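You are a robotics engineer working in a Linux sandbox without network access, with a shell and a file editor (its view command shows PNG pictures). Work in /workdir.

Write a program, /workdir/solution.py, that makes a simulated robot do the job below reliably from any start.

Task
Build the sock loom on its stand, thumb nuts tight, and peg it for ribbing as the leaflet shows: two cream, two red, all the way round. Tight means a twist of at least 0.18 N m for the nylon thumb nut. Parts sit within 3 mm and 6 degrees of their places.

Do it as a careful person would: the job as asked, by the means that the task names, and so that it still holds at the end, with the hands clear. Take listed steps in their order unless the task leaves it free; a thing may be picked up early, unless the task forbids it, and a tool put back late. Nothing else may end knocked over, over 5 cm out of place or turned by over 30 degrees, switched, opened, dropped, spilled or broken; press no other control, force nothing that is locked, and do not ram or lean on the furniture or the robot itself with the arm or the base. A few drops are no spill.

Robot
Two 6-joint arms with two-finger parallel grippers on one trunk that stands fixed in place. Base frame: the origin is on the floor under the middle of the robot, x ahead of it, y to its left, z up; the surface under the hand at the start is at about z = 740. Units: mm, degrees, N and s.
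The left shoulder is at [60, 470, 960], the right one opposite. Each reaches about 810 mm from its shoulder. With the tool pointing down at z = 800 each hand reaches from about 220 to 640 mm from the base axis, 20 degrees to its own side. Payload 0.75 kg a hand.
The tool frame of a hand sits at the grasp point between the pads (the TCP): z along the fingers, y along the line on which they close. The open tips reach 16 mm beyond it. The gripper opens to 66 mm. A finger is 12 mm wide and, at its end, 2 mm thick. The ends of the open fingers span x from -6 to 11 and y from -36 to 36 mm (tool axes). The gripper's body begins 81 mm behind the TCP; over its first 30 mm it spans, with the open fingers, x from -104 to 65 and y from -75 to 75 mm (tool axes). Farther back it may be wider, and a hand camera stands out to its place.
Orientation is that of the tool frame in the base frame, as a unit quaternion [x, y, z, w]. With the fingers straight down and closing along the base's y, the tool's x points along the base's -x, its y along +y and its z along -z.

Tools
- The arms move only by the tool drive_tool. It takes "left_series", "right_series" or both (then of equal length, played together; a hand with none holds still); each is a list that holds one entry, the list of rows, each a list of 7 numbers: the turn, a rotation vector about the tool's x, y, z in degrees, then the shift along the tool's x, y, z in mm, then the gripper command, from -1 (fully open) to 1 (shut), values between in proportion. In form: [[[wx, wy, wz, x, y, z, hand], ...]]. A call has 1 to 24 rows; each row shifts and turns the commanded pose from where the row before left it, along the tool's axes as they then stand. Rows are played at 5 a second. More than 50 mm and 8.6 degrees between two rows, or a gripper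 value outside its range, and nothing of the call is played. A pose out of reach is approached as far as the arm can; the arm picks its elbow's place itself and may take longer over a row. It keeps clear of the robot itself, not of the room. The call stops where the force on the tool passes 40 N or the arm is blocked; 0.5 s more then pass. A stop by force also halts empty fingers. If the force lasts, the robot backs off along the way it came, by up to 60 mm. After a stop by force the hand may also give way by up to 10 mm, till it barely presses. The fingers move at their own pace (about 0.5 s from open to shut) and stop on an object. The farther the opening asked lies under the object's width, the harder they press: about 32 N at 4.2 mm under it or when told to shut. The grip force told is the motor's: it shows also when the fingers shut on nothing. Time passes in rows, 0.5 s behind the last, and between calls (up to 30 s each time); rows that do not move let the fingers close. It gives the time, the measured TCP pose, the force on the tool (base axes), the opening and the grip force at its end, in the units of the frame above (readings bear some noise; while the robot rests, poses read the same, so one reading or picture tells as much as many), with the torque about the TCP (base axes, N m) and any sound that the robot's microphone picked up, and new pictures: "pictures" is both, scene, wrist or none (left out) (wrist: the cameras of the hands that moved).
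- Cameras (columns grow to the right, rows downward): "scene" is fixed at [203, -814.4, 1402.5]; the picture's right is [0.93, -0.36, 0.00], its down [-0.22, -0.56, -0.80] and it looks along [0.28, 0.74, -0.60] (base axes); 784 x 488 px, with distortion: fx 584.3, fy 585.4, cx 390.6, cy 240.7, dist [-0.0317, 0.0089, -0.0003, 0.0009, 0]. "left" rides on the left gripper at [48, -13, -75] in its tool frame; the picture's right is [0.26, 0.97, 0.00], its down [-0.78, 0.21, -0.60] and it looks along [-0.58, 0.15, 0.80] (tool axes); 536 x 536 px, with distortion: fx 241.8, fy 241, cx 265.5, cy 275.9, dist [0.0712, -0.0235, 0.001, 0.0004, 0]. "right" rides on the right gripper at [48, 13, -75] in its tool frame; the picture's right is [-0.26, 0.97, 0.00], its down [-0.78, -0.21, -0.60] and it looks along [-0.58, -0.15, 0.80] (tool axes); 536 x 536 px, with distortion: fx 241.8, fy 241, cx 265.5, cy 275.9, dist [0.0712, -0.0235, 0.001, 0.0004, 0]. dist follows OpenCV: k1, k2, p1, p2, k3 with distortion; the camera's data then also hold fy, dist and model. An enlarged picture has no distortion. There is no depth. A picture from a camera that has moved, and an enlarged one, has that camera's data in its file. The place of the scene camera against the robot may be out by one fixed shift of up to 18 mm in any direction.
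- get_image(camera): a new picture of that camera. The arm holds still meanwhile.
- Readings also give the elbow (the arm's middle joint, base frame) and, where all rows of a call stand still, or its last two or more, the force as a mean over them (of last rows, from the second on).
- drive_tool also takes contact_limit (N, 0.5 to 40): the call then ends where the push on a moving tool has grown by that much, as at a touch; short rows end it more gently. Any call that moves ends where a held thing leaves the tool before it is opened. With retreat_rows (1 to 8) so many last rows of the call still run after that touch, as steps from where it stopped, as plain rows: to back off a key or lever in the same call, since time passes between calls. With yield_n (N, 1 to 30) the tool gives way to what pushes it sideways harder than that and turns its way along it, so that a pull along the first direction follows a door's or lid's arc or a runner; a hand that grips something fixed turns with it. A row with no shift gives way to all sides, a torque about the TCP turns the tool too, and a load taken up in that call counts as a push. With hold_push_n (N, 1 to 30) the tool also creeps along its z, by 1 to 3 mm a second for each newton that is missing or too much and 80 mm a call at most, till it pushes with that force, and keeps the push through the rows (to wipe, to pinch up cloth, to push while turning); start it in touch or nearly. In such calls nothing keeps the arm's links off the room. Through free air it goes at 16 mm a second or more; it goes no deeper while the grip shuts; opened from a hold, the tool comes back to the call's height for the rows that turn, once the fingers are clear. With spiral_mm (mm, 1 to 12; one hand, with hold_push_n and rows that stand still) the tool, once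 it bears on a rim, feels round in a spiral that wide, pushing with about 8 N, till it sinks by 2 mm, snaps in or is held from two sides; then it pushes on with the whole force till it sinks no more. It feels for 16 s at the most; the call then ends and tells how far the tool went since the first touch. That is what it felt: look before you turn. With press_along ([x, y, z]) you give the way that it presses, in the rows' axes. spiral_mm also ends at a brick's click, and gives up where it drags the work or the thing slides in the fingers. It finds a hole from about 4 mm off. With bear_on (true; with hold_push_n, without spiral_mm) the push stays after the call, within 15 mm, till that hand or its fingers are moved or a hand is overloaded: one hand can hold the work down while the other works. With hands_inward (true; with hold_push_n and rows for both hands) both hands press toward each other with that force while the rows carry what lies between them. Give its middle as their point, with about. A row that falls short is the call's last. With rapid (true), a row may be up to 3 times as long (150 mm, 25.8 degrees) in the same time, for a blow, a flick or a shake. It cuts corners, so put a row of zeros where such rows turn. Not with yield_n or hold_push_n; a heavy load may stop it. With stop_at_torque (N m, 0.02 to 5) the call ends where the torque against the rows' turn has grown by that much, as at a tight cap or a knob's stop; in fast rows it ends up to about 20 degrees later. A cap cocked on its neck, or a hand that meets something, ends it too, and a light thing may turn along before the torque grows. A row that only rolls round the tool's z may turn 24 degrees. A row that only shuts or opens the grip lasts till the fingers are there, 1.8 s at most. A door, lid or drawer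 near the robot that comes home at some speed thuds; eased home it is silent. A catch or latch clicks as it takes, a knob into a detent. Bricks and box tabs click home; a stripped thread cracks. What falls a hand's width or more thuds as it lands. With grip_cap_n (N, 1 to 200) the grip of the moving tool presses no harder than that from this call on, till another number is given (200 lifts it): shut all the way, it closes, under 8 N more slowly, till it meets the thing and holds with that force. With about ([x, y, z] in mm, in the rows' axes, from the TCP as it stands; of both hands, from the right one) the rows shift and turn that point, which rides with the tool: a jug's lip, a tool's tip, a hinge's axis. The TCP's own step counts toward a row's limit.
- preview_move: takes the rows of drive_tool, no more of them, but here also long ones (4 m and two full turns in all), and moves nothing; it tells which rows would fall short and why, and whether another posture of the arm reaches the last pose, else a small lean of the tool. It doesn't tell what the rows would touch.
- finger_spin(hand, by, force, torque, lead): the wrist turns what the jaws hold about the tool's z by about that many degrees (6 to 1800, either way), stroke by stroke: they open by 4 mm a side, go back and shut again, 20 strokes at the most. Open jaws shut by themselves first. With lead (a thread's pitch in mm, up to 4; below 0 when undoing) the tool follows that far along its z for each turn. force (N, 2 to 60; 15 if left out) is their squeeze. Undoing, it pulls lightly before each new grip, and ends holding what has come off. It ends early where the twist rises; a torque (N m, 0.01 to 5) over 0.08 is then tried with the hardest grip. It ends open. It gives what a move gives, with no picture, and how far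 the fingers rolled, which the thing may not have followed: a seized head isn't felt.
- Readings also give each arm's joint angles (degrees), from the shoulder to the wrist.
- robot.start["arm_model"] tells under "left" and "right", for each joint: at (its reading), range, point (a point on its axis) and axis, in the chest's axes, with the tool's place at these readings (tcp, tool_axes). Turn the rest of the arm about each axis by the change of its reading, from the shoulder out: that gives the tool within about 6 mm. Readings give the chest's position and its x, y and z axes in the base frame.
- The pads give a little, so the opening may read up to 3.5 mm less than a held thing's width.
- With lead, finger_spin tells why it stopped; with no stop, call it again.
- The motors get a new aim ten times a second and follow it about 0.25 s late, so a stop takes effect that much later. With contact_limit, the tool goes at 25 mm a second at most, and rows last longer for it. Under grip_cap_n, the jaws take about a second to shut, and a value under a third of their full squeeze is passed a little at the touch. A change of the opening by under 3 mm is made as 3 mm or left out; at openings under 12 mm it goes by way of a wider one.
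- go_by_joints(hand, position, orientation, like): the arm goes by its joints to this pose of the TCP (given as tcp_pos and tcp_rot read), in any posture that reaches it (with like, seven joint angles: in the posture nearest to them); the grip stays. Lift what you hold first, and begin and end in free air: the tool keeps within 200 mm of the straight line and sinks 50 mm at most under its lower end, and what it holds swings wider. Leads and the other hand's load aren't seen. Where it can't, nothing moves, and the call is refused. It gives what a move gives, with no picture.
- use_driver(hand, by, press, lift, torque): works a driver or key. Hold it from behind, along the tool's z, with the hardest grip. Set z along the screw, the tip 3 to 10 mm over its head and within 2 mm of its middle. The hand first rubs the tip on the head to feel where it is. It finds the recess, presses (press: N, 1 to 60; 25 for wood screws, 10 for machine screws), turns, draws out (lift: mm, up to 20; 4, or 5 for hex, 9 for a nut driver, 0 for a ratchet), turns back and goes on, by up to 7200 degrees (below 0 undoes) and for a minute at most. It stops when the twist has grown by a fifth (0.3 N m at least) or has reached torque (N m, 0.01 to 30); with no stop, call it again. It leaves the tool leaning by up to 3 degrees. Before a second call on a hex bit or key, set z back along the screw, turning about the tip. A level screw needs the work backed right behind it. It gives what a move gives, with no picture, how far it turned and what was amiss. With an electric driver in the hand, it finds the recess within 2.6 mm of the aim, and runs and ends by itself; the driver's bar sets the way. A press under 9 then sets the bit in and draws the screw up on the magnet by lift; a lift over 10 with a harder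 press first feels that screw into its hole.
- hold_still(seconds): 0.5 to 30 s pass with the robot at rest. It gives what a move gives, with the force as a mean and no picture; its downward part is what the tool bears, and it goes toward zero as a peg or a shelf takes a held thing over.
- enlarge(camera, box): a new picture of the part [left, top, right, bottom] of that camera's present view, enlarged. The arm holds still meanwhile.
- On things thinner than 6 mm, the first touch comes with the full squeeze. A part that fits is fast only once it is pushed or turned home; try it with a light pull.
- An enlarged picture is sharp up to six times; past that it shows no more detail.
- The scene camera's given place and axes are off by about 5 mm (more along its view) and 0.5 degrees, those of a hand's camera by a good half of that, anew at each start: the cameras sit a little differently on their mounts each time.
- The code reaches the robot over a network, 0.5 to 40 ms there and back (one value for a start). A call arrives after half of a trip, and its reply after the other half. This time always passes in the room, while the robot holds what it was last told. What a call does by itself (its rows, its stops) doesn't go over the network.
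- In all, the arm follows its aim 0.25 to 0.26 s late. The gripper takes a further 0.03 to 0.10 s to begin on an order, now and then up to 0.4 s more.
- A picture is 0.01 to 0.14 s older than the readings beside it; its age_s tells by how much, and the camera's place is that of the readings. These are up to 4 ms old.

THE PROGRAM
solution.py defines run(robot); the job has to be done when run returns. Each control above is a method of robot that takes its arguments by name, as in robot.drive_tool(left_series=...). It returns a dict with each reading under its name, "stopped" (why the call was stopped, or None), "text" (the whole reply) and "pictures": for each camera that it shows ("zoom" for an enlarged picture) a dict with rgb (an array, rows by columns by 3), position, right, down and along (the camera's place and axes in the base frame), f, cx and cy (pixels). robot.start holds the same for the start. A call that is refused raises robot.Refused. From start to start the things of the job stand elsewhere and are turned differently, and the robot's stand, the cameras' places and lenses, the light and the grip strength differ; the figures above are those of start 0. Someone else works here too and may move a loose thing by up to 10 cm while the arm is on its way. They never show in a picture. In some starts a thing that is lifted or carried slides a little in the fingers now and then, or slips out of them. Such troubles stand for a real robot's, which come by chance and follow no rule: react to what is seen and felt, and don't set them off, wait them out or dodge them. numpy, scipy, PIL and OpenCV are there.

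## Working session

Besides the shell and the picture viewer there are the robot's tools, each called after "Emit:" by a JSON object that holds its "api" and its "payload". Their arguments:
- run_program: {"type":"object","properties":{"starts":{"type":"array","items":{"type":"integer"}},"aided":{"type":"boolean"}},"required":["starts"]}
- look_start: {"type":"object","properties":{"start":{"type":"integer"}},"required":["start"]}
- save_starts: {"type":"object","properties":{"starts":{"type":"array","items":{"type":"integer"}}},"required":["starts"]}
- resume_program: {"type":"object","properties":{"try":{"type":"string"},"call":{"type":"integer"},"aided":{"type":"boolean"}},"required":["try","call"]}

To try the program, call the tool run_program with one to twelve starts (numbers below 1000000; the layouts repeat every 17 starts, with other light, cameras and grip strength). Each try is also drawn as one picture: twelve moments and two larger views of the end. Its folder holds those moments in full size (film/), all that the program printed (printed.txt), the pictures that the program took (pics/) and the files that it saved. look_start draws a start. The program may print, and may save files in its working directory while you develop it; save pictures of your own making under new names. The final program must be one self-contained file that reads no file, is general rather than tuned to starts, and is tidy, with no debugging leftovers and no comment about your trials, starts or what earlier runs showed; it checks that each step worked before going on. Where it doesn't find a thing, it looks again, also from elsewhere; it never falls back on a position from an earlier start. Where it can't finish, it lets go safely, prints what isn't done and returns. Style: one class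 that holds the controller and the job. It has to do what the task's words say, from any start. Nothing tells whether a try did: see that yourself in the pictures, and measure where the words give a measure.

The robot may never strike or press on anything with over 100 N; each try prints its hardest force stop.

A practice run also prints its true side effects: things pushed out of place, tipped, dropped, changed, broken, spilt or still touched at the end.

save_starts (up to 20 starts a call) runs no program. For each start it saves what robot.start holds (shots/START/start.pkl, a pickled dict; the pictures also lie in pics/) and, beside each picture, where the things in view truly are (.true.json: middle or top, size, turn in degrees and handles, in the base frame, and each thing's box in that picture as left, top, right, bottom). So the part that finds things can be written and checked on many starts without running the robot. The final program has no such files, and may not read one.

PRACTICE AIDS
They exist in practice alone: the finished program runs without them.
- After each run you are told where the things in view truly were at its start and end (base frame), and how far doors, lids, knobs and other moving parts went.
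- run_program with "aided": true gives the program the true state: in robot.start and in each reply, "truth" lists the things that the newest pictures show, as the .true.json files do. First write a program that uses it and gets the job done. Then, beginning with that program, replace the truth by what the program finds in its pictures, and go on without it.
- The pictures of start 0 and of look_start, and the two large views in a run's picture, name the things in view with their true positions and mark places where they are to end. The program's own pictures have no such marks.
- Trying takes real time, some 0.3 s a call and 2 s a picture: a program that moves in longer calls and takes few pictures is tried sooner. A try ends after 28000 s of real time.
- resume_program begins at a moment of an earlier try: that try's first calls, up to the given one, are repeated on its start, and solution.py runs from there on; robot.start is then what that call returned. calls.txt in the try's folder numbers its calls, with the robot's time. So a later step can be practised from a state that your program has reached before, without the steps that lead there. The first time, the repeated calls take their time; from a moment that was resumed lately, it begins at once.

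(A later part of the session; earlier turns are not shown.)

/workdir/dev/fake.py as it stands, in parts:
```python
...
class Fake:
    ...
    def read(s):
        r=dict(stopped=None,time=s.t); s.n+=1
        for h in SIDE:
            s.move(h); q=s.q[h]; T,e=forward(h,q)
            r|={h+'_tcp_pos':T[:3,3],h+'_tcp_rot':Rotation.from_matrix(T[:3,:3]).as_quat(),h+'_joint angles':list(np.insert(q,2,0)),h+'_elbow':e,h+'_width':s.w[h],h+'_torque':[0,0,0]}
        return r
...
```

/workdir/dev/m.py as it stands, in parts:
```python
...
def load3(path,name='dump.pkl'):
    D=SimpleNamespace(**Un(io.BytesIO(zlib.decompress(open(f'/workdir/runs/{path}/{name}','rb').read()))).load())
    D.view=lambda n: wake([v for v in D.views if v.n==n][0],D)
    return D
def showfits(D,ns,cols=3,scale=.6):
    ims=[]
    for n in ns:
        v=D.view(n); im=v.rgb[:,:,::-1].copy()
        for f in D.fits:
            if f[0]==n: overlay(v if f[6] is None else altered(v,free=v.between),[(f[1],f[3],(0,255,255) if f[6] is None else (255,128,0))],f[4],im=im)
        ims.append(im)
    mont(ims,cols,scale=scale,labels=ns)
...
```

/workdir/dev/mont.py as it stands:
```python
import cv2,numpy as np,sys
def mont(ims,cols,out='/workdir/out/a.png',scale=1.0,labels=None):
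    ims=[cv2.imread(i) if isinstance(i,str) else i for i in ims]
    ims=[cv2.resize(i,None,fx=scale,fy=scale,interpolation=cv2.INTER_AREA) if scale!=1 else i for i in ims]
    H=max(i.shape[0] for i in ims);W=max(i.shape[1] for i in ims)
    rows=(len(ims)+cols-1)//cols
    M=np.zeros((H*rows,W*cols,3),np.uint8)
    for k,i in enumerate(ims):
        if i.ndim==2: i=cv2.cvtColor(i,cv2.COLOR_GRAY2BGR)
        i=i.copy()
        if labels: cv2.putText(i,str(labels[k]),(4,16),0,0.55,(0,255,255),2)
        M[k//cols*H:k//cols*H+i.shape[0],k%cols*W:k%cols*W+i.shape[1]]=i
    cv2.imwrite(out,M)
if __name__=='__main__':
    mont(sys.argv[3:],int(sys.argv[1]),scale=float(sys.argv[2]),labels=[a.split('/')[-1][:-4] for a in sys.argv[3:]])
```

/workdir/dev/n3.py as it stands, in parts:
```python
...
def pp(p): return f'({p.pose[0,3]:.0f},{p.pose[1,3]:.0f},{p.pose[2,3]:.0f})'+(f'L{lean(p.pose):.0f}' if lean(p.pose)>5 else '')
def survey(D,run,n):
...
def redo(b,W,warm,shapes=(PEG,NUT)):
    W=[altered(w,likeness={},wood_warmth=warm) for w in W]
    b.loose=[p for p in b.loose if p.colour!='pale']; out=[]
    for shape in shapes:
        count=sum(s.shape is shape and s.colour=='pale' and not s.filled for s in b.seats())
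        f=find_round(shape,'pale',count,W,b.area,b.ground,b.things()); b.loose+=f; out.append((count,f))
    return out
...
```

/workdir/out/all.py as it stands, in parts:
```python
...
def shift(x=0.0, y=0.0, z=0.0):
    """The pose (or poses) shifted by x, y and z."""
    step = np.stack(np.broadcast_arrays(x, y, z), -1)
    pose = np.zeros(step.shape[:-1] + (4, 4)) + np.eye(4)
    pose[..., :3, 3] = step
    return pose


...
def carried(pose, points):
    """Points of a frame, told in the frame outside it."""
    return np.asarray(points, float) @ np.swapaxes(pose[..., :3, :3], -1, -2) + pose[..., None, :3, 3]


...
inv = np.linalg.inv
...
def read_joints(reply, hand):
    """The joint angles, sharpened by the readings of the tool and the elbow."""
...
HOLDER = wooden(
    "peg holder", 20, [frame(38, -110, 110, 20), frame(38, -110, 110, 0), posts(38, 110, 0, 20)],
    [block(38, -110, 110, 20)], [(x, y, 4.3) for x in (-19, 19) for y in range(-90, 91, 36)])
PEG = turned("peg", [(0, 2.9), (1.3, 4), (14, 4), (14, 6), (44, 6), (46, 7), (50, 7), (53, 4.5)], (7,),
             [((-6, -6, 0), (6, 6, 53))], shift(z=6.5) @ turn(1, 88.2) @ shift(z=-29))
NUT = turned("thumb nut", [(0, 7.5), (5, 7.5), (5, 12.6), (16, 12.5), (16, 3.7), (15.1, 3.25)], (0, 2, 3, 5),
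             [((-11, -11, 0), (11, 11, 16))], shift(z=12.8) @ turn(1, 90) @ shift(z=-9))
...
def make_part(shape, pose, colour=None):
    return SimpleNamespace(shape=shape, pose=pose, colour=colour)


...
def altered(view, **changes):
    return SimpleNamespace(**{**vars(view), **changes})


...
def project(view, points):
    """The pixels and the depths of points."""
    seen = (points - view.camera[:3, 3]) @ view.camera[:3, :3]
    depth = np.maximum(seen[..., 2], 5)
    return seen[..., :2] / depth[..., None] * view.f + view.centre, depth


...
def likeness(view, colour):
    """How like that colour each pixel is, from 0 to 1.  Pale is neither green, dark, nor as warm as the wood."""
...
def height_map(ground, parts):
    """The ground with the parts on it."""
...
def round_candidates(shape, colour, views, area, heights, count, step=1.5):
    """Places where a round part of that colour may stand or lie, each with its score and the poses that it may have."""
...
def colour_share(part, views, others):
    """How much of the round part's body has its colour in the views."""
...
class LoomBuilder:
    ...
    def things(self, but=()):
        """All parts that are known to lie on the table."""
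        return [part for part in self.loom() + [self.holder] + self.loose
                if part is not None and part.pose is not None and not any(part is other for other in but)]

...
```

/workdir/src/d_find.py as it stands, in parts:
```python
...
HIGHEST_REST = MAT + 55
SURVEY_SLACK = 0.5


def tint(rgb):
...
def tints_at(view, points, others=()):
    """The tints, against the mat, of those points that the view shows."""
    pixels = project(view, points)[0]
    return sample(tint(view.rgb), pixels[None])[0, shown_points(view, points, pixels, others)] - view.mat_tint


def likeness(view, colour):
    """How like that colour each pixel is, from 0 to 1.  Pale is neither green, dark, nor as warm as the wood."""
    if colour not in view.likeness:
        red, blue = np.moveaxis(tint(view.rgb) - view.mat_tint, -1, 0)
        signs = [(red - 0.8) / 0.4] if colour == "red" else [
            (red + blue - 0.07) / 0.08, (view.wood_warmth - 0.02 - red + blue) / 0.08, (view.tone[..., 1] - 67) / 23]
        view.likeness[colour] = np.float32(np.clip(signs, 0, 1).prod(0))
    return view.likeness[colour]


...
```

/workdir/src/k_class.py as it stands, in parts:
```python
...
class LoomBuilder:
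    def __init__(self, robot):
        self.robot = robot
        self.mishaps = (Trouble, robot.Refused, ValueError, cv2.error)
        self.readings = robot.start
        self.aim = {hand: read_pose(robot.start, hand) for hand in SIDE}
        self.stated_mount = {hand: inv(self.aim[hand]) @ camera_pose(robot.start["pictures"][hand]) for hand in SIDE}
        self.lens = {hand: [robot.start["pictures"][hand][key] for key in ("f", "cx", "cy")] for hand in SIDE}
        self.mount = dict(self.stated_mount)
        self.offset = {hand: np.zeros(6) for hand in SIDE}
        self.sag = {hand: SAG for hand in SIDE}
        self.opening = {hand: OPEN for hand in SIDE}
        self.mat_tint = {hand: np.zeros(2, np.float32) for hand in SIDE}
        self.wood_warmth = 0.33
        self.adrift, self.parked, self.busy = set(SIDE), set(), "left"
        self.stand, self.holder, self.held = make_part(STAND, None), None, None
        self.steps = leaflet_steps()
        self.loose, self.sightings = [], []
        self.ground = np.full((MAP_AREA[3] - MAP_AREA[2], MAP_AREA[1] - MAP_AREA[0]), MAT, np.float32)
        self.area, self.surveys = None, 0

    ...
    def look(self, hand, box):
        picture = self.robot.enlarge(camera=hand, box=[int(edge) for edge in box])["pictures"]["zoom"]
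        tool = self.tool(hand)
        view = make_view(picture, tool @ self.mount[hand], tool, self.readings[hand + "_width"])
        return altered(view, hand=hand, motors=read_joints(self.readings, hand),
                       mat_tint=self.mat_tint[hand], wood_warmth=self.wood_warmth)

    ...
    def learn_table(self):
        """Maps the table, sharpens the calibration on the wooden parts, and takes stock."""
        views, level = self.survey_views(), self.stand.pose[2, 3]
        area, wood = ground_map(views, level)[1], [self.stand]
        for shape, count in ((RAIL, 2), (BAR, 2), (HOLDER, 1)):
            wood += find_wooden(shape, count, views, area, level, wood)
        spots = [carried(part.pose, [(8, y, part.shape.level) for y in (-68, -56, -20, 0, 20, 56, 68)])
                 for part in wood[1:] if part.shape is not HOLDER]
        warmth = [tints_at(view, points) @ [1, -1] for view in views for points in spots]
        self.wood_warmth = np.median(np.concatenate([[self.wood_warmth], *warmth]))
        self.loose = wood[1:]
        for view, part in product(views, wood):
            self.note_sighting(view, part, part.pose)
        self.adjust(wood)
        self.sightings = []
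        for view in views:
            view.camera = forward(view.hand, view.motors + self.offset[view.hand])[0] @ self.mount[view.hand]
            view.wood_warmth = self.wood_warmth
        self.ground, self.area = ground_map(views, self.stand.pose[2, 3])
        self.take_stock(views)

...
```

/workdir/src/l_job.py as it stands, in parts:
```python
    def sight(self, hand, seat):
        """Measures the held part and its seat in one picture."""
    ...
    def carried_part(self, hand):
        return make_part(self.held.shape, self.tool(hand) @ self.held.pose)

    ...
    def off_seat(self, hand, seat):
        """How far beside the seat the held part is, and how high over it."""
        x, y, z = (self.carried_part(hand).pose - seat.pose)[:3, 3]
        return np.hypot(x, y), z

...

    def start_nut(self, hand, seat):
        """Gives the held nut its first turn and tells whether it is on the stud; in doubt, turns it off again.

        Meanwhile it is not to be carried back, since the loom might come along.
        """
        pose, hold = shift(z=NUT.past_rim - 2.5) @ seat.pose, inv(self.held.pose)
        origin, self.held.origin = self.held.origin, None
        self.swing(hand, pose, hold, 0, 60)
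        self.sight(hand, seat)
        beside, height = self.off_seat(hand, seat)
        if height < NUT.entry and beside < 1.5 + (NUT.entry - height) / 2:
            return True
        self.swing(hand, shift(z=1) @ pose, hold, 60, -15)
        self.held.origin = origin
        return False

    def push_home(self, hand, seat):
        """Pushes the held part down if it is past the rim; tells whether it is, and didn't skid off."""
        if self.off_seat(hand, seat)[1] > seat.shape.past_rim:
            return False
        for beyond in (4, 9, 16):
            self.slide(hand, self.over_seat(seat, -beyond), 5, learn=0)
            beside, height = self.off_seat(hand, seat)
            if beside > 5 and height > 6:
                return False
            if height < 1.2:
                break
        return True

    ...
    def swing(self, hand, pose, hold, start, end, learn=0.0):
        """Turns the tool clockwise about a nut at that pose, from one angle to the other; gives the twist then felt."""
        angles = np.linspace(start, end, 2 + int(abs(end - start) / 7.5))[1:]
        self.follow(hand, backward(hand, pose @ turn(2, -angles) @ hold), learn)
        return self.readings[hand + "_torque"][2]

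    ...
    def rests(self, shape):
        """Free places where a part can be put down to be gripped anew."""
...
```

```bash
cd /workdir; grep -v "fit .*+" runs/029_start75/log.txt | cut -c1-220 | head -150
```

```text
  anchor 363 left [-0.   1.3  0.5  0.   0.1 -0. ] None
STOCK n=412 t=594 cpu=47 xx xx T... ...... ...... stan(429,72,749) 0.7 peg (411,-203,750) 15 pegR(480,-134,747) pegR(476,-74,747) pegR(420,-366,747) pegR(477,-237,747) pegR(438,-323,747) pegR(608,-163,747) peg(482,-369,7
MOVE n=412 t=594 thum(416,464,747) -> seat [466.  -3. 797.] left 10.0 tilt 15 15 grip [ 1.  0. 21.]
    fit thumb nut v415 0.89/68 [-1.   0.   3.2 -0.  -0.1 -0. ]
    fit thumb nut v415 0.52/42 [ 0.2  0.1 -0.3 -0.3  0.7  0. ]
  416 slide z=810.3 F [1. 1. 4.] w 34.6 [-0.7  0.5 -1.  -0.   0.3 -0.1]
  417 slide z=791.0 F [-0.  2.  3.] w 34.6 [-1.5 -1.  -2.3  0.   0.5 -0.3]
  418 slide z=770.5 F [-0. -1.  3.] w 34.6 [-0.5 -0.  -0.8 -0.1  0.1  0.4]
  420 slide z=832.3 F [-0.  0. -6.] w 25.0 [ 1.6  0.4  2.1  0.2 -0.5  0.3]
    fit held thumb nut v422 0.95/78 [-0.6  0.3 -0.2  0.   0.2 -0. ]
    held 1 [-0.6  0.3 -0.2  0.1  0.2 -0. ]
    fit loom v422 0.77/343 [-0.1 -0.5 -0.5 -0.1 -0.4 -0. ]
    aimed 2
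  423 slide z=834.4 F [ 2. -1.  4.] w 24.6 [-0.4 -0.1  0.3  0.2  0.3 -0.3]
    fit held thumb nut v424 0.95/76 [ 0.   0.   0.2 -0.1 -0.   0. ]
    held 2 [ 0.   0.   0.1 -0.1  0.1  0. ]
    fit loom v424 0.86/279 [ 0.1  0.2 -0.5  0.  -0.2 -0. ]
  425 slide z=827.6 F [ 11. -15.  -2.] w 24.6 [-0.1  0.4 -2.3  0.2  0.1  0. ]
  426 slide z=826.3 F [ 13. -17.  -2.] w 24.6 [-0.9  1.2 -3.6  0.3  0.2 -0.1]
  427 slide z=833.0 F [  7. -10.  -3.] w 24.6 [ 0.  -0.4  3.1 -0.4 -0.3 -0.1]
  428 slide z=823.3 F [-9. 11.  4.] w 24.2 [ 0.1 -0.3  3.5 -0.3 -0.2  0.2]
    fit held thumb nut v430 0.97/77 [ 0.6 -0.  -0.2  0.1  0.4 -0. ]
    held 3 [ 0.   0.   0.  -0.1 -0.   0. ]
    fit loom v430 0.86/293 [ 0.7 -0.3  0.4  0.1  0.4 -0. ]
    off [0.1 6.2]
  432 slide z=829.7 F [  9. -11.  -4.] w 23.4 [-0.5 -0.4 -4.2  0.2 -0.1  0.3]
    fit held thumb nut v433 1.00/78 [ 1.6 -0.  -0.6 -0.1  0.4  0. ]
    held 4 [ 0.   0.  -0.  -0.1  0.   0. ]
    fit loom v433 0.84/251 [-0.7  0.5  0.4  0.3 -0.4  0.3]
  434 slide z=830.3 F [ 13. -16.  -3.] w 23.4 [-0.2 -0.2  0.2 -0.3  0.1  0.1]
  435 slide z=823.1 F [-11.  13.   5.] w 23.4 [ 0.5  0.3  3.  -0.2 -0.2  0.1]
    fit held thumb nut v437 0.99/77 [ 1.5 -0.  -0.5 -0.   0.2  0. ]
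    held 4 [ 0.5 -0.1 -0.4  0.3  0.4 -0.1]
    fit loom v437 0.85/292 [ 0.9 -0.4 -0.8 -0.  -0.1 -0.4]
    off [0.6 6.8]
  439 slide z=833.6 F [ 12. -16.  -3.] w 23.4 [ 0.7 -1.7  0.4 -0.5  0.1  0.3]
    fit held thumb nut v440 1.00/78 [ 1.1  0.1 -0.1 -0.3  0.1  0.1]
    held 4 [ 1.   0.1 -0.1 -0.2  0.   0.1]
    fit loom v440 0.86/275 [-0.1  0.3  0.2  0.1 -0.1  0.5]
  441 slide z=831.3 F [-11.  13.   1.] w 23.4 [ 0.4 -1.6  1.9 -0.2 -0.2 -0.1]
  442 slide z=825.6 F [  8. -11.  -1.] w 23.4 [-1.4  0.4 -3.9  0.2  0.2 -0.2]
  443 slide z=832.2 F [ 0. -0. -4.] w 23.4 [-0.7 -0.1  2.7  0.2  0.  -0. ]
  444 slide z=823.3 F [-2.  2.  5.] w 23.4 [-0.5  0.5  3.8  0.   0.  -0.1]
    fit held thumb nut v446 0.99/77 [ 0.2  0.  -0.1 -0.2  0.2  0. ]
    held 4 [ 0.1  0.  -0.  -0.1  0.1  0. ]
    fit loom v446 0.68/236 [ 1.  -0.3 -0.5 -0.2 -0.5 -0.3]
    off [0.5 6.6]
  449 slide z=876.5 F [ 2. -0. -5.] w 34.4 [ 0.6  1.6 -2.6  0.3 -0.1  0.2]
    fit loom v451 0.68/329 [-0.2 -0.3 -0.6 -0.1  0.3  0.1]
    fit thumb nut v451 0.91/73 [-0.2  0.5  7.9  0.2 -0.3  0. ]
  CONFIRM True
MOVE n=451 t=677 thum(603,451,747) -> seat [392. 146. 795.] left 8.3 tilt 0 0 grip [ 3.  0. 20.]
  anchor 452 left [-0.   1.3  0.4 -0.   0.  -0. ] None
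    fit thumb nut v454 0.91/68 [-0.2  0.3  4.   0.1 -0.1 -0. ]
    fit thumb nut v454 0.58/47 [ 0.2 -0.  -0.5 -0.1  0.7 -0. ]
  455 slide z=814.3 F [-0. -1.  3.] w 35.0 [ 1.4  0.1  2.8  0.  -0.4 -0. ]
  456 slide z=793.9 F [ 1. -0.  3.] w 35.0 [-0.4  0.6  0.4  0.1 -0.1 -0. ]
  457 slide z=771.2 F [-4.  0.  3.] w 35.0 [-0.5  0.6 -0.3  0.1  0.1  0. ]
  459 slide z=825.7 F [ 1.  0. -5.] w 24.6 [ 0.3 -0.6 -5.  -0.1  0.4  0. ]
    fit held thumb nut v461 0.91/68 [-0.5  0.4  0.8  0.   0.4  0. ]
    held 1 [-0.5  0.4  0.9  0.   0.4 -0. ]
    fit loom v461 0.74/495 [-0.5  1.2  1.5 -0.3  0.3  0. ]
    aimed 2
  462 slide z=836.7 F [ 1. -0.  3.] w 24.6 [ 1.2 -0.7  1.8 -0.   0.2  0.2]
    fit held thumb nut v463 0.91/71 [-0.   0.1 -0.  -0.3 -0.1  0. ]
    held 2 [-0.   0.1 -0.  -0.2 -0.1  0. ]
    fit loom v463 0.76/338 [-0.3 -0.3  0.  -0.5  0.1 -0.1]
  464 slide z=830.3 F [-2.  1.  2.] w 24.6 [-1.6  1.  -0.1  0.1  0.2  0.1]
  465 slide z=830.1 F [-7.  6.  2.] w 24.6 [-0.1  0.5 -0.3  0.2 -0.  -0.1]
  466 slide z=824.3 F [-5.  6. 10.] w 24.5 [-1.1  1.1  4.  -0.2 -0.3 -0.1]
    fit held thumb nut v468 0.99/74 [-0.3 -0.1 -0.1  0.2  0.3 -0. ]
    held 3 [ 0.   0.1 -0.1 -0.3  0.   0. ]
    fit loom v468 0.71/364 [ 0.5 -0.4  0.5 -0.1  0.2 -0.1]
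    off [0.7 6.3]
  470 slide z=834.0 F [-1. -1. -6.] w 23.4 [-1.2  0.2 -0.8 -0.2  0.1  0.3]
    fit held thumb nut v471 0.92/65 [ 1.2 -0.1 -0.1  0.2  0.5 -0. ]
    held 4 [ 0.   0.1 -0.  -0.3  0.   0. ]
    fit loom v471 0.73/329 [-1.1  0.2  0.2 -0.5 -0.   0.1]
  472 slide z=831.3 F [-0. -1.  3.] w 23.4 [ 0.   0.4  0.9  0.1 -0.1 -0.1]
  473 slide z=829.4 F [-6.  5.  1.] w 23.4 [ 0.   0.3 -0.9  0.1  0.   0. ]
  474 slide z=824.3 F [-2.  2.  7.] w 23.4 [ 0.4  0.5  3.9  0.  -0.3 -0.1]
    fit held thumb nut v476 0.96/68 [ 1.2 -0.  -0.1 -0.1  0.5  0. ]
    held 4 [ 0.1  0.  -0.3 -0.1  0.1  0. ]
    fit loom v476 0.70/347 [ 0.9 -0.5  0.2  0.  -0.3 -0.1]
    off [0.7 6.8]
  478 slide z=835.2 F [ 0.  0. -4.] w 23.4 [-0.4 -0.6  1.1 -0.4 -0.1  0. ]
    fit held thumb nut v479 0.93/66 [ 1.1 -0.   0.2  0.   0.4 -0. ]
    held 4 [ 1.1 -0.1  0.2  0.2  0.5 -0. ]
    fit loom v479 0.79/365 [-0.6 -0.1  0.9 -0.8 -0.3  0.1]
  480 slide z=830.8 F [-0.  2.  3.] w 23.4 [ 0.9 -0.   0.8 -0.1 -0.1 -0.1]
  481 slide z=830.6 F [ 2. -2.  1.] w 23.4 [ 0.4  0.3  0.6  0.  -0.  -0.1]
  482 slide z=823.9 F [ 1. -0. 13.] w 23.4 [ 0.2  1.2  3.9 -0.  -0.1  0. ]
    fit held thumb nut v484 0.97/69 [ 0.1  0.   0.   0.   0.2 -0. ]
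    held 4 [ 0.  -0.   0.   0.1  0.  -0. ]
    fit loom v484 0.73/367 [ 0.5 -0.8  0.2  0.   0.3 -0.2]
    off [0.3 6.3]
  487 slide z=881.5 F [ 2. -0. -6.] w 34.4 [-0.5  0.7 -1.3  0.2 -0.  -0.2]
    fit loom v489 0.73/501 [ 0.3 -0.1  0.3 -0.1  0.2  0.2]
    fit thumb nut v489 0.89/68 [-0.3  0.4  7.2  0.   0.1 -0. ]
  CONFIRM True
MOVE n=489 t=733 thum(360,453,747) -> seat [395.  -4. 797.] left 9.8 tilt 0 0 grip [ 3.  0. 20.]
  anchor 490 left [-0.   1.3  0.4  0.   0.2 -0. ] None
    fit thumb nut v492 0.99/74 [-0.8 -0.1  4.  -0.  -0.1 -0. ]
    fit thumb nut v492 0.58/47 [ 0.2  0.1 -0.5 -0.2  0.7  0. ]
  493 slide z=810.9 F [1. 1. 4.] w 35.0 [-1.3  0.4 -0.7 -0.1  0.1 -0. ]
  494 slide z=791.6 F [1. 1. 3.] w 35.0 [-0.4  0.4 -1.9 -0.1  0.2 -0. ]
  495 slide z=771.7 F [2. 1. 4.] w 35.0 [ 0.2 -0.8  0.1 -0.1  0.1 -0.1]
  497 slide z=833.4 F [ 0.  2. -5.] w 24.2 [-0.3  0.8  2.3  0.2 -0.4  0. ]
    fit held thumb nut v499 0.88/64 [ 0.3  0.3  1.1  0.3  0.1 -0. ]
    held 1 [ 0.2  0.3  1.2  0.3  0.1 -0. ]
    fit loom v499 0.71/356 [ 0.5 -1.1  0.4  0.3 -0.6 -0. ]
    aimed 2
  500 slide z=831.8 F [ 2. -0.  3.] w 24.2 [-2.3  1.7 -3.1  0.3  0.3  0.1]
    fit held thumb nut v501 0.96/69 [ 0.1  0.  -0.1 -0.   0.1  0. ]
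    held 2 [ 0.  -0.  -0.1  0.1  0.  -0. ]
    fit loom v501 0.76/291 [-0.4  1.1  0.5  0.6 -0.2  0. ]
  502 slide z=829.3 F [-5.  8.  2.] w 24.2 [ 0.7 -0.9 -1.2 -0.1 -0.1 -0. ]
  503 slide z=827.4 F [ 12. -18.  -2.] w 24.2 [-0.9  0.2 -3.   0.2  0.2 -0. ]
  504 slide z=829.3 F [ 1. -1. -4.] w 24.2 [-1.3 -0.2 -1.2  0.   0.1 -0. ]
  505 slide z=823.9 F [-3.  4.  6.] w 24.2 [-0.4  0.2  3.5  0.2  0.2  0. ]
    fit held thumb nut v507 0.94/65 [ 1.5  0.1 -0.1 -0.1  0.7  0. ]
    held 3 [-0.  -0.   0.   0.1 -0.  -0. ]
    fit loom v507 0.77/299 [ 0.9 -0.7 -0.4 -0.3  0.1 -0.4]
    off [1.3 6.2]
  509 slide z=834.7 F [-9. 12. -0.] w 23.2 [ 0.2  0.6 -0.  -0.1 -0.3  0.3]
    fit held thumb nut v510 0.96/67 [ 1.5  0.  -0.2 -0.   0.5  0. ]
    held 4 [-0.  0. -0. -0. -0.  0.]
    fit loom v510 0.84/324 [-0.7  0.9  1.3  0.  -0.2  0.2]
  511 slide z=830.7 F [-7. 11.  1.] w 23.2 [-0.4 -0.4 -1.1 -0.1  0.  -0.2]
  512 slide z=834.1 F [ 0. -2. -2.] w 23.2 [ 1.5 -1.4  2.3 -0.3 -0.5 -0.2]
  513 slide z=828.4 F [-4.  5. -3.] w 23.2 [-1.4  2.4 -3.4  0.6  0.2  0. ]
  514 slide z=823.9 F [-8. 11.  2.] w 23.2 [ 0.1 -0.7  2.1  0.   0.1  0.1]
    fit held thumb nut v516 0.91/64 [ 1.4  0.1 -0.  -0.   0.2  0. ]
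    held 4 [-0.  -0.  -0.1 -0.  -0.1  0. ]
    fit loom v516 0.79/319 [ 0.7 -1.7 -1.5 -0.3 -0.3 -0.1]
    off [1.1 6.5]
  518 slide z=841.3 F [ 4. -7. -2.] w 23.2 [ 2.6 -2.2  6.9 -0.6 -0.5  0.5]
    fit held thumb nut v519 0.96/67 [ 1.4  0.  -0.1  0.1  0.1 -0. ]
    held 4 [ 1.5  0.1 -0.1 -0.   0.4  0. ]
    fit loom v519 0.81/325 [-0.4  1.6  1.4  1.1 -0.4  0.4]
  520 slide z=829.3 F [ 2. -3.  2.] w 23.2 [ 1.2  1.2 -0.8 -0.   0.   0.1]
  521 slide z=829.1 F [-2.  4.  1.] w 23.2 [ 0.9  0.6 -1.  -0.  -0.1  0. ]
  522 slide z=830.5 F [-8. 13. -0.] w 23.2 [-0.4 -0.7  0.3 -0.1 -0.  -0.1]
  523 slide z=826.8 F [ 6. -9. 11.] w 23.2 [-0.6 -2.1  6.7 -0.6 -0.1 -0.1]
    fit held thumb nut v525 0.93/65 [ 0.1 -0.   0.   0.   0.  -0. ]
    held 4 [-0.  -0.   0.   0.  -0.1 -0. ]
    fit loom v525 0.82/330 [ 0.5 -0.5  0.1 -0.2 -0.2 -0. ]
    off [1.8 9.4]
TROUBLE stopped in row 5 (left hand): the held thing left the tool; the commanded pose is now the measured one < play < play < follow < slide < slide < lower_into < put
STOP 527 ight_elbow: [27.1, -470.0, 1264.1] | left joints allow a turn about the tool's z of: [200.0, -140.0] | chest position: [0.0, -0.1, 960.0] | chest axes: [[1.0, 0.0, 0.0], [0.0, 1.0, 0.0], [0.0, 0.0, 1.0]] | stopp
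```

View /workdir/runs/029_start75/film.png

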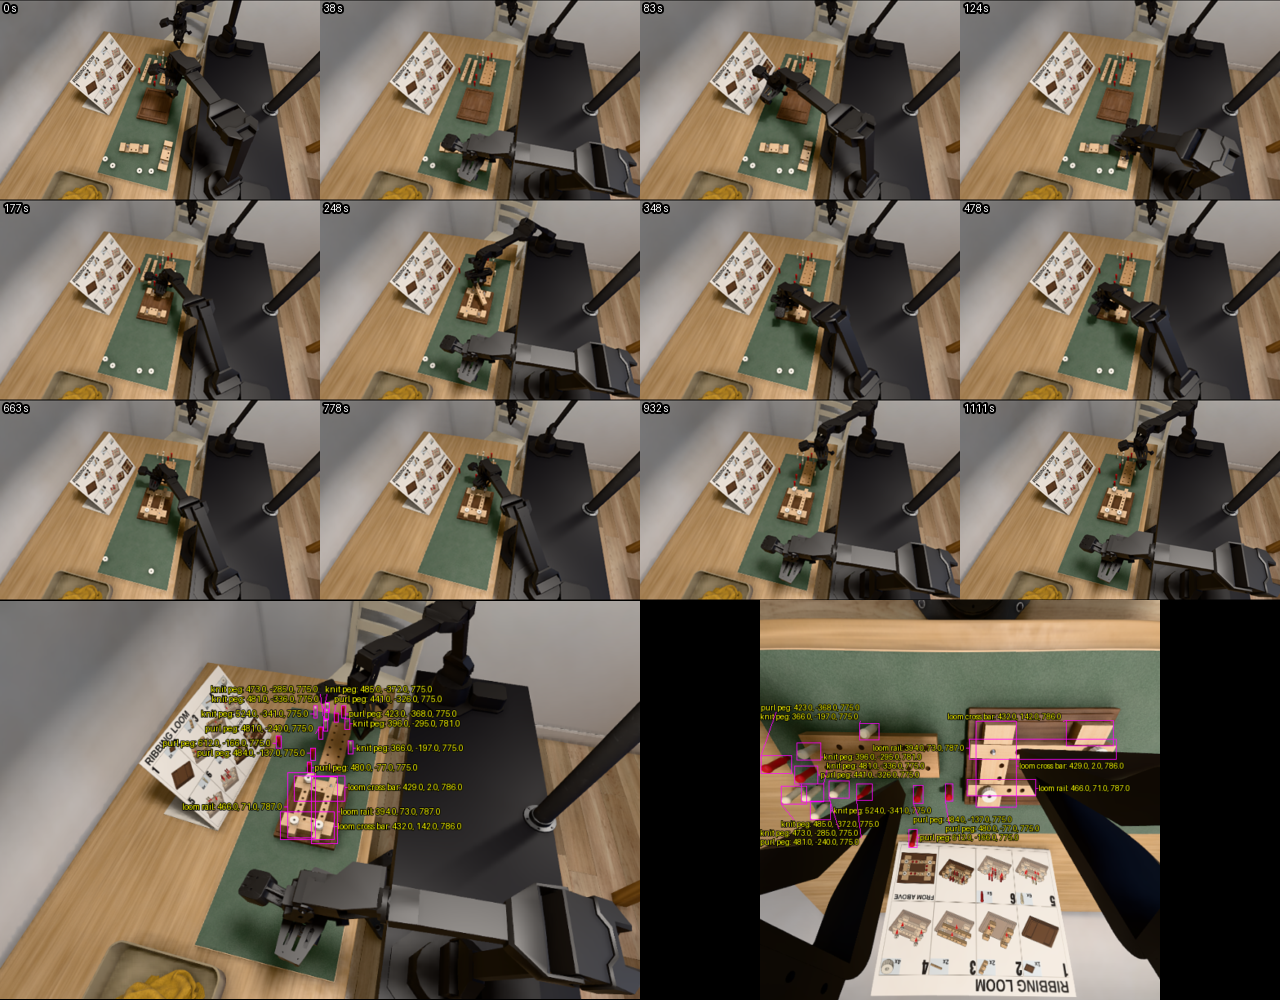

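```bash
cd /workdir; grep -v "fit .*+" runs/029_start75/log.txt | cut -c1-420 | sed -n 151,175p; cat out/n3b.txt | awk '{print}' | grep -v "lost won [0-9]*s"; wc -l out/n3b.txt
```

```text
528 SOUND ['heard: thud']
  530 slide z=918.5 F [-5.  8. -1.] w 11.0 [ 0.7 -1.5 15.1 -1.5 -1.1  0. ]
  anchor 531 left [ 0.   1.8 -1.   0.   1.   0. ] None
STOCK n=580 t=831 cpu=76 xx xx TTT. ...... ...... stan(424,74,749) -0.8 peg (411,-203,749) 12 pegR(438,-324,747) pegR(478,-238,747) pegR(421,-367,747) pegR(476,-75,747) pegR(480,-135,747) pegR(608,-163,747) peg(393,-293,755) peg(362,-195,747) peg(521,-339,747) peg(470,-283,747) peg(478,-334,747) peg(482,-370,747)
TROUBLE no thumb nut is to be seen < choose < choose < work < work < _w < build < run
  582 slide z=1068.9 F [ -7. -14.  -6.] w 66.0 [ 0.1 -0.1  1.5 -0.2 -0.  -0.1]
  anchor 583 right [0.  1.5 0.  0.  0.3 0. ] None
STOCK n=633 t=902 cpu=68 xx xx TTT. ...... ...... stan(426,73,748) -1.0 peg (411,-203,749) 12 pegR(477,-75,747) pegR(438,-324,747) pegR(420,-366,747) pegR(480,-135,747) pegR(478,-238,747) pegR(608,-163,747) peg(521,-338,747) peg(482,-370,747) peg(478,-334,747) peg(362,-195,747) peg(393,-293,755) peg(469,-283,747)
TROUBLE no thumb nut is to be seen < choose < choose < work < work < _w < build < run
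  635 slide z=1066.2 F [ -7. -11.  -7.] w 66.0 [-1.3 -1.7 -0.4 -0.1  0.   0.1]
  anchor 636 right [ 0.   1.3  0.3 -0.1  0.2  0. ] None
STOCK n=686 t=970 cpu=55 xx xx TTT. ...... ...... stan(426,74,748) -0.9 peg (411,-203,750) 12 pegR(480,-135,747) pegR(476,-74,747) pegR(420,-366,747) pegR(438,-324,747) pegR(477,-237,747) pegR(608,-163,747) peg(482,-369,747) peg(521,-338,747) peg(362,-195,747) peg(393,-292,756) peg(478,-333,747) peg(469,-282,747)
TROUBLE no thumb nut is to be seen < choose < choose < work < work < _w < build < run
  688 slide z=1065.8 F [-8. -8. -5.] w 66.0 [-0.1  0.3 -2.1 -0.  -0.1  0.2]
  anchor 689 right [ 0.   1.3  0.4 -0.   0.2  0. ] None
STOCK n=739 t=1040 cpu=67 xx xx TTT. ...... ...... stan(425,74,748) -0.9 peg (411,-203,749) 12 pegR(477,-238,747) pegR(438,-324,747) pegR(420,-366,747) pegR(476,-74,747) pegR(480,-134,747) pegR(608,-163,747) peg(393,-293,756) peg(362,-195,747) peg(469,-282,747) peg(520,-338,747) peg(482,-370,747) peg(477,-334,747)
TROUBLE no thumb nut is to be seen < choose < choose < work < work < _w < build < run
  741 slide z=1066.7 F [ -6. -14.  -7.] w 66.0 [ 0.5  1.6 -0.1  0.4 -0.1  0. ]
  anchor 742 right [ 0.   1.7  0.1 -0.1  0.1 -0. ] None
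STOCK n=792 t=1111 cpu=70 xx xx TTT. ...... ...... stan(426,74,748) -0.9 peg (411,-202,749) 12 pegR(477,-75,747) pegR(438,-324,747) pegR(420,-366,747) pegR(480,-135,747) pegR(478,-238,747) pegR(608,-163,747) peg(521,-338,747) peg(362,-195,747) peg(478,-334,747) peg(482,-370,747) peg(392,-293,756) peg(470,-283,747)
TROUBLE no thumb nut is to be seen < too often
CRASH Traceback (most recent call last):
  File "solution.py", line 1757, in run
    try: b.build()
         ~~~~~~~^^
026_start51 86 32 w0.36 need [6, 4] old [6, 4] new [5, 4] lost (663,-166,748) won 43s
028_start68 86 32 w0.32 need [6, 4] old [5, 4] new [6, 4] lost won (663,-166,748) 11s
028_start75 895 32 w0.36 need [6, 3] old [6, 1] new [6, 0] lost (696,206,775)L90 won 24s
028_start79 86 32 w0.19 need [6, 4] old [4, 4] new [6, 4] lost won (366,-342,754)L88 (458,-308,748) 17s
028_start79 469 32 w0.19 need [6, 3] old [5, 3] new [6, 3] lost won (366,-341,754)L88 15s
028_start79 1217 32 w0.19 need [1, 0] old [0, 0] new [1, 0] lost won (366,-341,754)L88 5s
028_start79 1270 32 w0.19 need [1, 0] old [0, 0] new [1, 0] lost won (366,-342,754)L88 5s
028_start79 1323 32 w0.19 need [1, 0] old [1, 0] new [1, 0] lost (651,-160,739) won (366,-342,754)L88 5s
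028_start79 1381 32 w0.19 need [1, 0] old [0, 0] new [1, 0] lost won (366,-341,754)L88 6s
028_start79 1434 32 w0.19 need [1, 0] old [0, 0] new [1, 0] lost won (366,-341,754)L88 5s
70 out/n3b.txt
```

```bash
cd /workdir; cat > dev/n5.py <<'E'
exec(open('/workdir/dev/m.py').read())
D=load3('029_start75')
for l in D.log:
    if 505<=l['n']<=531 or 428<=l['n']<=432 or 466<=l['n']<=470:
        r=l['res']
        if 'left_tcp_pos' in r and l['name']!='enlarge': print(l['n'],l['name'],r['time'],r['left_tcp_pos'],r['left_wrist_force'],r['left_torque'],r['left_width'],r['left_grip_force'],r['stopped'])
showfits(D,[501,507,510,516,519,525],3,.7)
E
python3 dev/n5.py; ls runs/029_start75/film; grep -n "truly\|nut" runs/029_start75/printed.txt | head
```

```text
428 drive_tool 647.9 [468.0, -10.4, 825.9] [-8.7, 11.1, 3.6] [0.19, 0.05, -0.08] 24.2 22.1 None
429 drive_tool 650.2 [469.1, -9.7, 825.8] [-10.9, 11.2, 3.0] [-0.03, -0.17, 0.1] 24.2 22.4 None
431 drive_tool 653.2 [468.8, -10.1, 825.6] [-10.3, 14.7, 1.2] [-0.07, 0.02, -0.17] 23.4 22.1 None
432 drive_tool 654.6 [468.5, -11.0, 832.1] [8.7, -11.3, -3.5] [-0.05, -0.08, 0.14] 23.4 22.7 None
466 drive_tool 701.2 [397.6, 141.4, 825.4] [-4.8, 5.5, 9.9] [0.2, 0.11, 0.02] 24.5 21.4 None
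467 drive_tool 703.6 [396.8, 139.2, 825.3] [4.2, -3.1, -2.4] [0.0, -0.1, 0.08] 24.4 22.1 None
469 drive_tool 707.5 [399.4, 140.9, 825.7] [3.9, -3.6, -1.5] [0.0, -0.14, -0.12] 23.4 21.8 None
470 drive_tool 708.8 [398.3, 140.3, 835.2] [-0.7, -1.3, -5.8] [-0.04, -0.03, 0.1] 23.4 22.1 None
505 drive_tool 758.6 [399.5, -12.8, 825.2] [-3.4, 4.0, 6.3] [0.15, 0.08, -0.06] 24.2 22.1 None
506 drive_tool 761.0 [396.9, -15.8, 825.3] [10.1, -16.3, -0.6] [-0.03, 0.23, 0.16] 23.2 21.8 None
508 drive_tool 764.8 [400.5, -10.9, 827.8] [-3.0, 5.3, -2.5] [-0.03, -0.06, -0.1] 23.2 21.9 None
509 drive_tool 766.1 [400.8, -12.6, 835.9] [-8.8, 11.8, -0.2] [-0.02, -0.05, 0.05] 23.2 22.0 None
511 drive_tool 767.4 [399.5, -12.7, 832.0] [-7.4, 11.3, 0.8] [-0.06, -0.08, 0.03] 23.2 22.0 None
512 drive_tool 768.3 [401.5, -13.9, 835.3] [0.1, -1.5, -2.0] [-0.09, 0.05, -0.03] 23.2 21.5 None
513 drive_tool 769.2 [398.5, -10.1, 829.5] [-3.9, 4.8, -2.6] [-0.05, -0.1, 0.02] 23.2 21.7 None
514 drive_tool 770.6 [400.0, -13.1, 825.1] [-8.3, 11.3, 2.4] [0.11, -0.05, 0.04] 23.2 22.5 None
515 drive_tool 772.9 [396.9, -16.2, 825.4] [6.9, -11.8, -3.5] [0.01, 0.02, 0.14] 23.2 22.1 None
517 drive_tool 776.7 [401.3, -13.9, 827.6] [11.7, -17.8, -2.9] [0.13, 0.03, -0.1] 23.2 22.1 None
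518 drive_tool 778.0 [403.0, -15.9, 842.7] [4.2, -6.7, -2.2] [0.0, 0.08, 0.14] 23.2 21.7 None
520 drive_tool 779.4 [402.4, -13.9, 830.6] [2.3, -2.6, 2.5] [0.09, 0.11, 0.04] 23.2 21.9 None
521 drive_tool 780.3 [402.3, -14.4, 830.4] [-1.7, 3.6, 1.1] [0.11, -0.03, 0.02] 23.2 22.4 None
522 drive_tool 781.2 [400.8, -15.7, 831.8] [-8.5, 12.8, -0.1] [-0.05, -0.08, -0.05] 23.2 21.8 None
523 drive_tool 782.8 [400.6, -17.2, 828.2] [5.8, -9.3, 10.9] [0.34, 0.17, 0.02] 23.2 22.4 None
524 drive_tool 785.2 [395.7, -17.7, 828.2] [9.9, -13.7, 2.0] [0.22, 0.06, 0.11] 23.2 21.6 None
526 drive_tool 788.2 [408.4, -11.0, 826.3] [14.9, -17.7, -1.8] [0.01, 0.08, -0.04] 17.3 22.0 None
527 drive_tool 789.9 [400.4, -14.2, 833.8] [-1.2, 2.1, 1.4] [0.06, 0.02, 0.12] 0.0 17.5 stopped in row 5 (left hand): the held thing left the tool; the commanded pose is now the measured one
528 drive_tool 790.6 [402.8, -17.9, 844.3] [-3.7, 5.4, -2.9] [-0.09, 0.0, -0.06] 0.0 17.8 None
529 drive_tool 791.5 [403.0, -18.2, 844.7] [3.7, -4.5, -2.5] [0.12, 0.08, -0.01] 11.0 0.0 None
530 drive_tool 793.5 [403.6, -19.4, 920.1] [-4.9, 7.9, -1.0] [0.01, -0.07, -0.06] 11.0 0.0 None
531 go_by_joints 794.2 [403.6, -19.6, 923.2] [1.3, -0.8, 1.0] [0.14, 0.03, 0.01] 11.0 0.0 None
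00_0s.png
01_38s.png
02_83s.png
03_124s.png
04_177s.png
05_248s.png
06_348s.png
07_478s.png
08_663s.png
09_778s.png
10_932s.png
11_1111s.png
2:Trouble: no thumb nut is to be seen
3:Trouble: no thumb nut is to be seen
4:Trouble: no thumb nut is to be seen
5:Trouble: no thumb nut is to be seen
```

View /workdir/out/a.png

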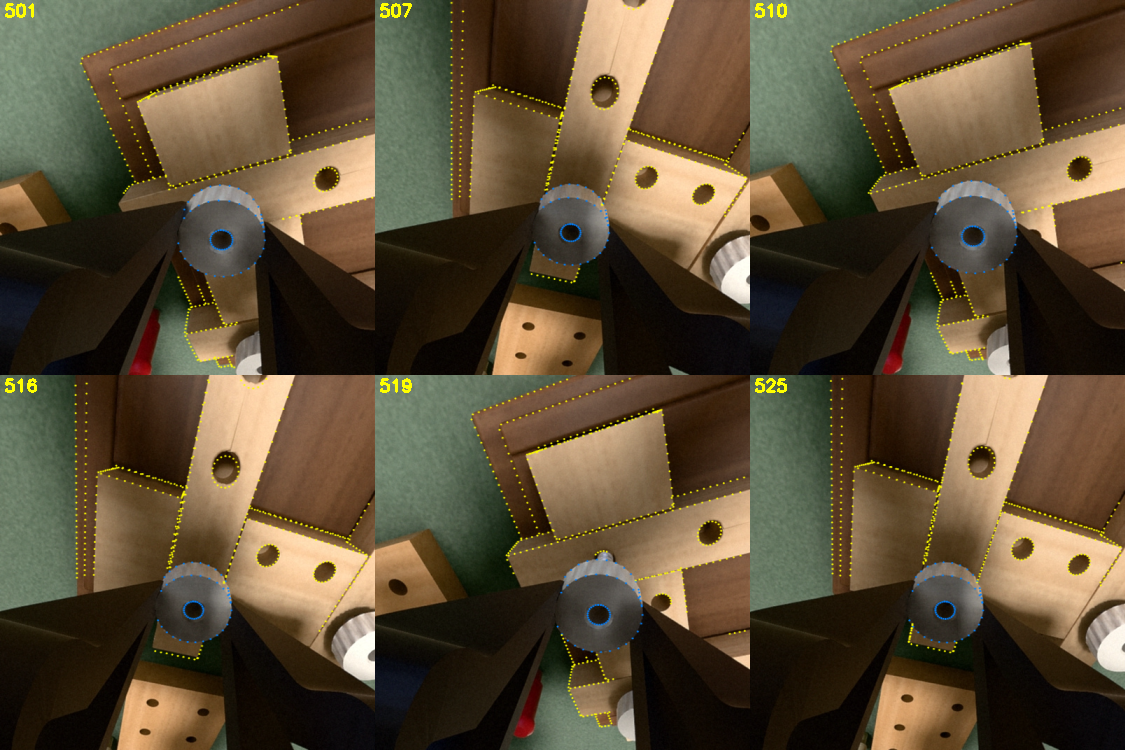

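```bash
cd /workdir; python3 - <<'E'
def sub(f,a,b):
    s=open(f).read(); assert s.count(a)==1,(f,a,s.count(a)); open(f,'w').write(s.replace(a,b))
s=open('src/l_job.py').read()
a=s.index('    def start_nut'); b=s.index('    def push_home')
s=s[:a]+'''    def start_nut(self, hand, seat):
        """Gives the held nut its first turn and tells whether it is on the stud; in doubt, turns it off again.

        Meanwhile it is not to be carried back, since the loom might come along.
        """
        origin, self.held.origin = self.held.origin, None
        self.swing(hand, shift(z=NUT.past_rim - 2.5) @ seat.pose, inv(self.held.pose), 0, 60)
        self.sight(hand, seat)
        beside, height = self.off_seat(hand, seat)
        if height < NUT.entry:
            if beside < 1.5 + (NUT.entry - height) / 2:
                return True
            self.swing(hand, self.carried_part(hand).pose, inv(self.held.pose), 0, -75)
        self.held.origin = origin
        return False

'''+s[b:]
open('src/l_job.py','w').write(s)
sub('src/d_find.py',"(view.wood_warmth - 0.02 - red + blue) / 0.08","(WOOD_WARMTH - red + blue) / 0.08")
sub('src/d_find.py',"SURVEY_SLACK = 0.5\n","SURVEY_SLACK = 0.5\nWOOD_WARMTH = 0.35\n")
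sub('src/k_class.py',"        self.wood_warmth = 0.33\n","")
sub('src/k_class.py','''        return altered(view, hand=hand, motors=read_joints(self.readings, hand),
                       mat_tint=self.mat_tint[hand], wood_warmth=self.wood_warmth)''','''        return altered(view, hand=hand, motors=read_joints(self.readings, hand), mat_tint=self.mat_tint[hand])''')
sub('src/k_class.py','''        spots = [carried(part.pose, [(8, y, part.shape.level) for y in (-68, -56, -20, 0, 20, 56, 68)])
                 for part in wood[1:] if part.shape is not HOLDER]
        warmth = [tints_at(view, points) @ [1, -1] for view in views for points in spots]
        self.wood_warmth = np.median(np.concatenate([[self.wood_warmth], *warmth]))
''','')
sub('src/k_class.py',"            view.wood_warmth = self.wood_warmth\n","")
E
grep -n "tints_at\|warmth" src/*.py; grep -c "" out/n3b.txt; grep "026_start51\|028_start68" out/n3b.txt; pgrep -f n3.py; grep "^STOCK" runs/026_start51/log.txt | cut -c1-500; grep -h "^    off" runs/02[4568]*/log.txt | wc -l
```

```text
src/d_find.py:17:def tints_at(view, points, others=()):
src/k_class.py:257:                        tints.append(view.mat_tint + tints_at(view, carried(pose, frame(112, -130, 130, 0)[:, :3])))
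70
026_start51 86 32 w0.36 need [6, 4] old [6, 4] new [5, 4] lost (663,-166,748) won 43s
028_start68 86 32 w0.32 need [6, 4] old [5, 4] new [6, 4] lost won (663,-166,748) 11s
028_start68 236 32 w0.32 need [6, 4] old [6, 4] new [6, 4] lost won 8s
028_start68 588 32 w0.32 need [6, 3] old [6, 3] new [6, 3] lost won 7s
STOCK n=86 t=109 cpu=113 .. .. .... ...... ...... stan(486,-24,748) 1.0 peg (471,-299,750) 20 rail(571,-297,749) rail(631,-296,749) cros(536,202,750) cros(332,254,750) pegR(467,-436,748) pegR(573,-440,748) pegR(532,-390,748) pegR(526,-298,748) pegR(677,-201,748) pegR(681,-365,748) peg(424,-276,748) peg(528,-445,748) peg(523,-184,748) peg(663,-166,748) peg(534,-261,748) peg(530,-337,748) thum(352,367,748) thum(556,360,748) thum(622,337,748) thum(617,406,748)
STOCK n=1340 t=1782 cpu=20 xx xx TTTT xxxxxx xxxxxx stan(478,-27,748) -0.4 peg (471,-299,749) 0
1629
```

```bash
cd /workdir; export OMP_NUM_THREADS=1 OPENBLAS_NUM_THREADS=1; sed -i 's/    W=\[altered(w,likeness={},wood_warmth=warm) for w in W\]/    global WOOD_WARMTH; WOOD_WARMTH=warm; W=[altered(w,likeness={}) for w in W]/' dev/n3.py
cat > dev/n4.py <<'E'
import sys; A=sys.argv[1:]; __name__='x'
exec(open('/workdir/dev/n3.py').read())
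_ex=examine
def examine(part,rests,views,others):
    p,s=_ex(part,rests,views,others)
    if np.hypot(*(rests[0][:2,3]-P[:2]))<30: print('  ',pp(altered(part,pose=rests[0])),len(rests),len(views),'->',pp(p),round(s,2),round(colour_share(p,views,others),2))
    return p,s
P=np.array([663,-166,780.]); ims=[]
for run in ('026_start51','028_start68'):
  D=load3(run); b,W=survey(D,run,86)
  for warm in (.3,.35):
    print(run,warm); redo(b,W,warm,(PEG,))
    b.loose=[p for p in b.loose if p.colour!='pale']
    H=height_map(b.ground,[p for p in b.things() if p.shape.profile is None]); V=[altered(w,likeness={}) for w in W]
    for i,(s,poses) in enumerate(sorted(round_candidates(PEG,'pale',V,b.area,H,6),key=lambda c:-c[0])):
        if np.hypot(*(poses[0][:2,3]-P[:2]))<30: print(i,round(s,2),pp(make_part(PEG,poses[0])),len(poses))
  for w in V:
        px,d=project(w,P[None]); x,y=px[0]
        if 20<x<w.rgb.shape[1]-20 and 20<y<w.rgb.shape[0]-20 and w.free[int(y),int(x)]:
            r=int(45*w.f/d[0]); M=np.array([[150/r,0,150-x*150/r],[0,150/r,150-y*150/r]])
            ims+=[cv2.warpAffine(w.rgb[:,:,::-1],M,(300,300),flags=cv2.INTER_CUBIC),np.dstack([cv2.warpAffine(np.uint8(255*likeness(w,'pale')),M,(300,300))]*3)]
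mont(ims[:32],8,scale=.6)
E
python3 dev/n4.py
```

```text
026_start51 0.3
   (660,-166,748) 1 8 -> (663,-166,748) 0.59 0.91
   (645,-164,748) 1 7 -> (648,-165,748) 0.56 0.64
   (654,-166,748) 1 7 -> (652,-168,748) 0.51 0.69
   (651,-167,745)L88 4 8 -> (649,-165,745)L88 0.58 0.78
4 0.72 (660,-166,748) 1
6 0.66 (645,-164,748) 1
20 0.54 (654,-166,748) 1
38 0.45 (651,-167,745)L88 4
026_start51 0.35
   (660,-166,748) 1 8 -> (664,-166,748) 0.63 0.91
   (645,-164,748) 1 7 -> (648,-165,748) 0.56 0.64
   (657,-167,748) 1 7 -> (663,-167,748) 0.59 0.93
   (651,-167,745)L88 4 8 -> (650,-165,745)L88 0.57 0.78
5 0.71 (660,-166,748) 1
8 0.65 (645,-164,748) 1
22 0.53 (657,-167,748) 1
40 0.44 (651,-167,745)L88 4
028_start68 0.3
   (658,-165,748) 1 8 -> (663,-167,748) 0.57 0.89
   (646,-164,748) 1 7 -> (649,-167,748) 0.6 0.54
   (657,-165,748) 1 8 -> (662,-166,748) 0.55 0.89
   (651,-165,745)L88 4 8 -> (650,-165,745)L88 0.57 0.78
3 0.7 (658,-165,748) 1
6 0.65 (646,-164,748) 1
22 0.55 (657,-165,748) 1
40 0.44 (651,-165,745)L88 4
028_start68 0.35
   (660,-165,748) 1 8 -> (663,-166,748) 0.77 0.89
4 0.69 (660,-165,748) 1
13 0.64 (646,-164,748) 1
23 0.54 (657,-165,748) 1
40 0.43 (651,-165,745)L88 4
```

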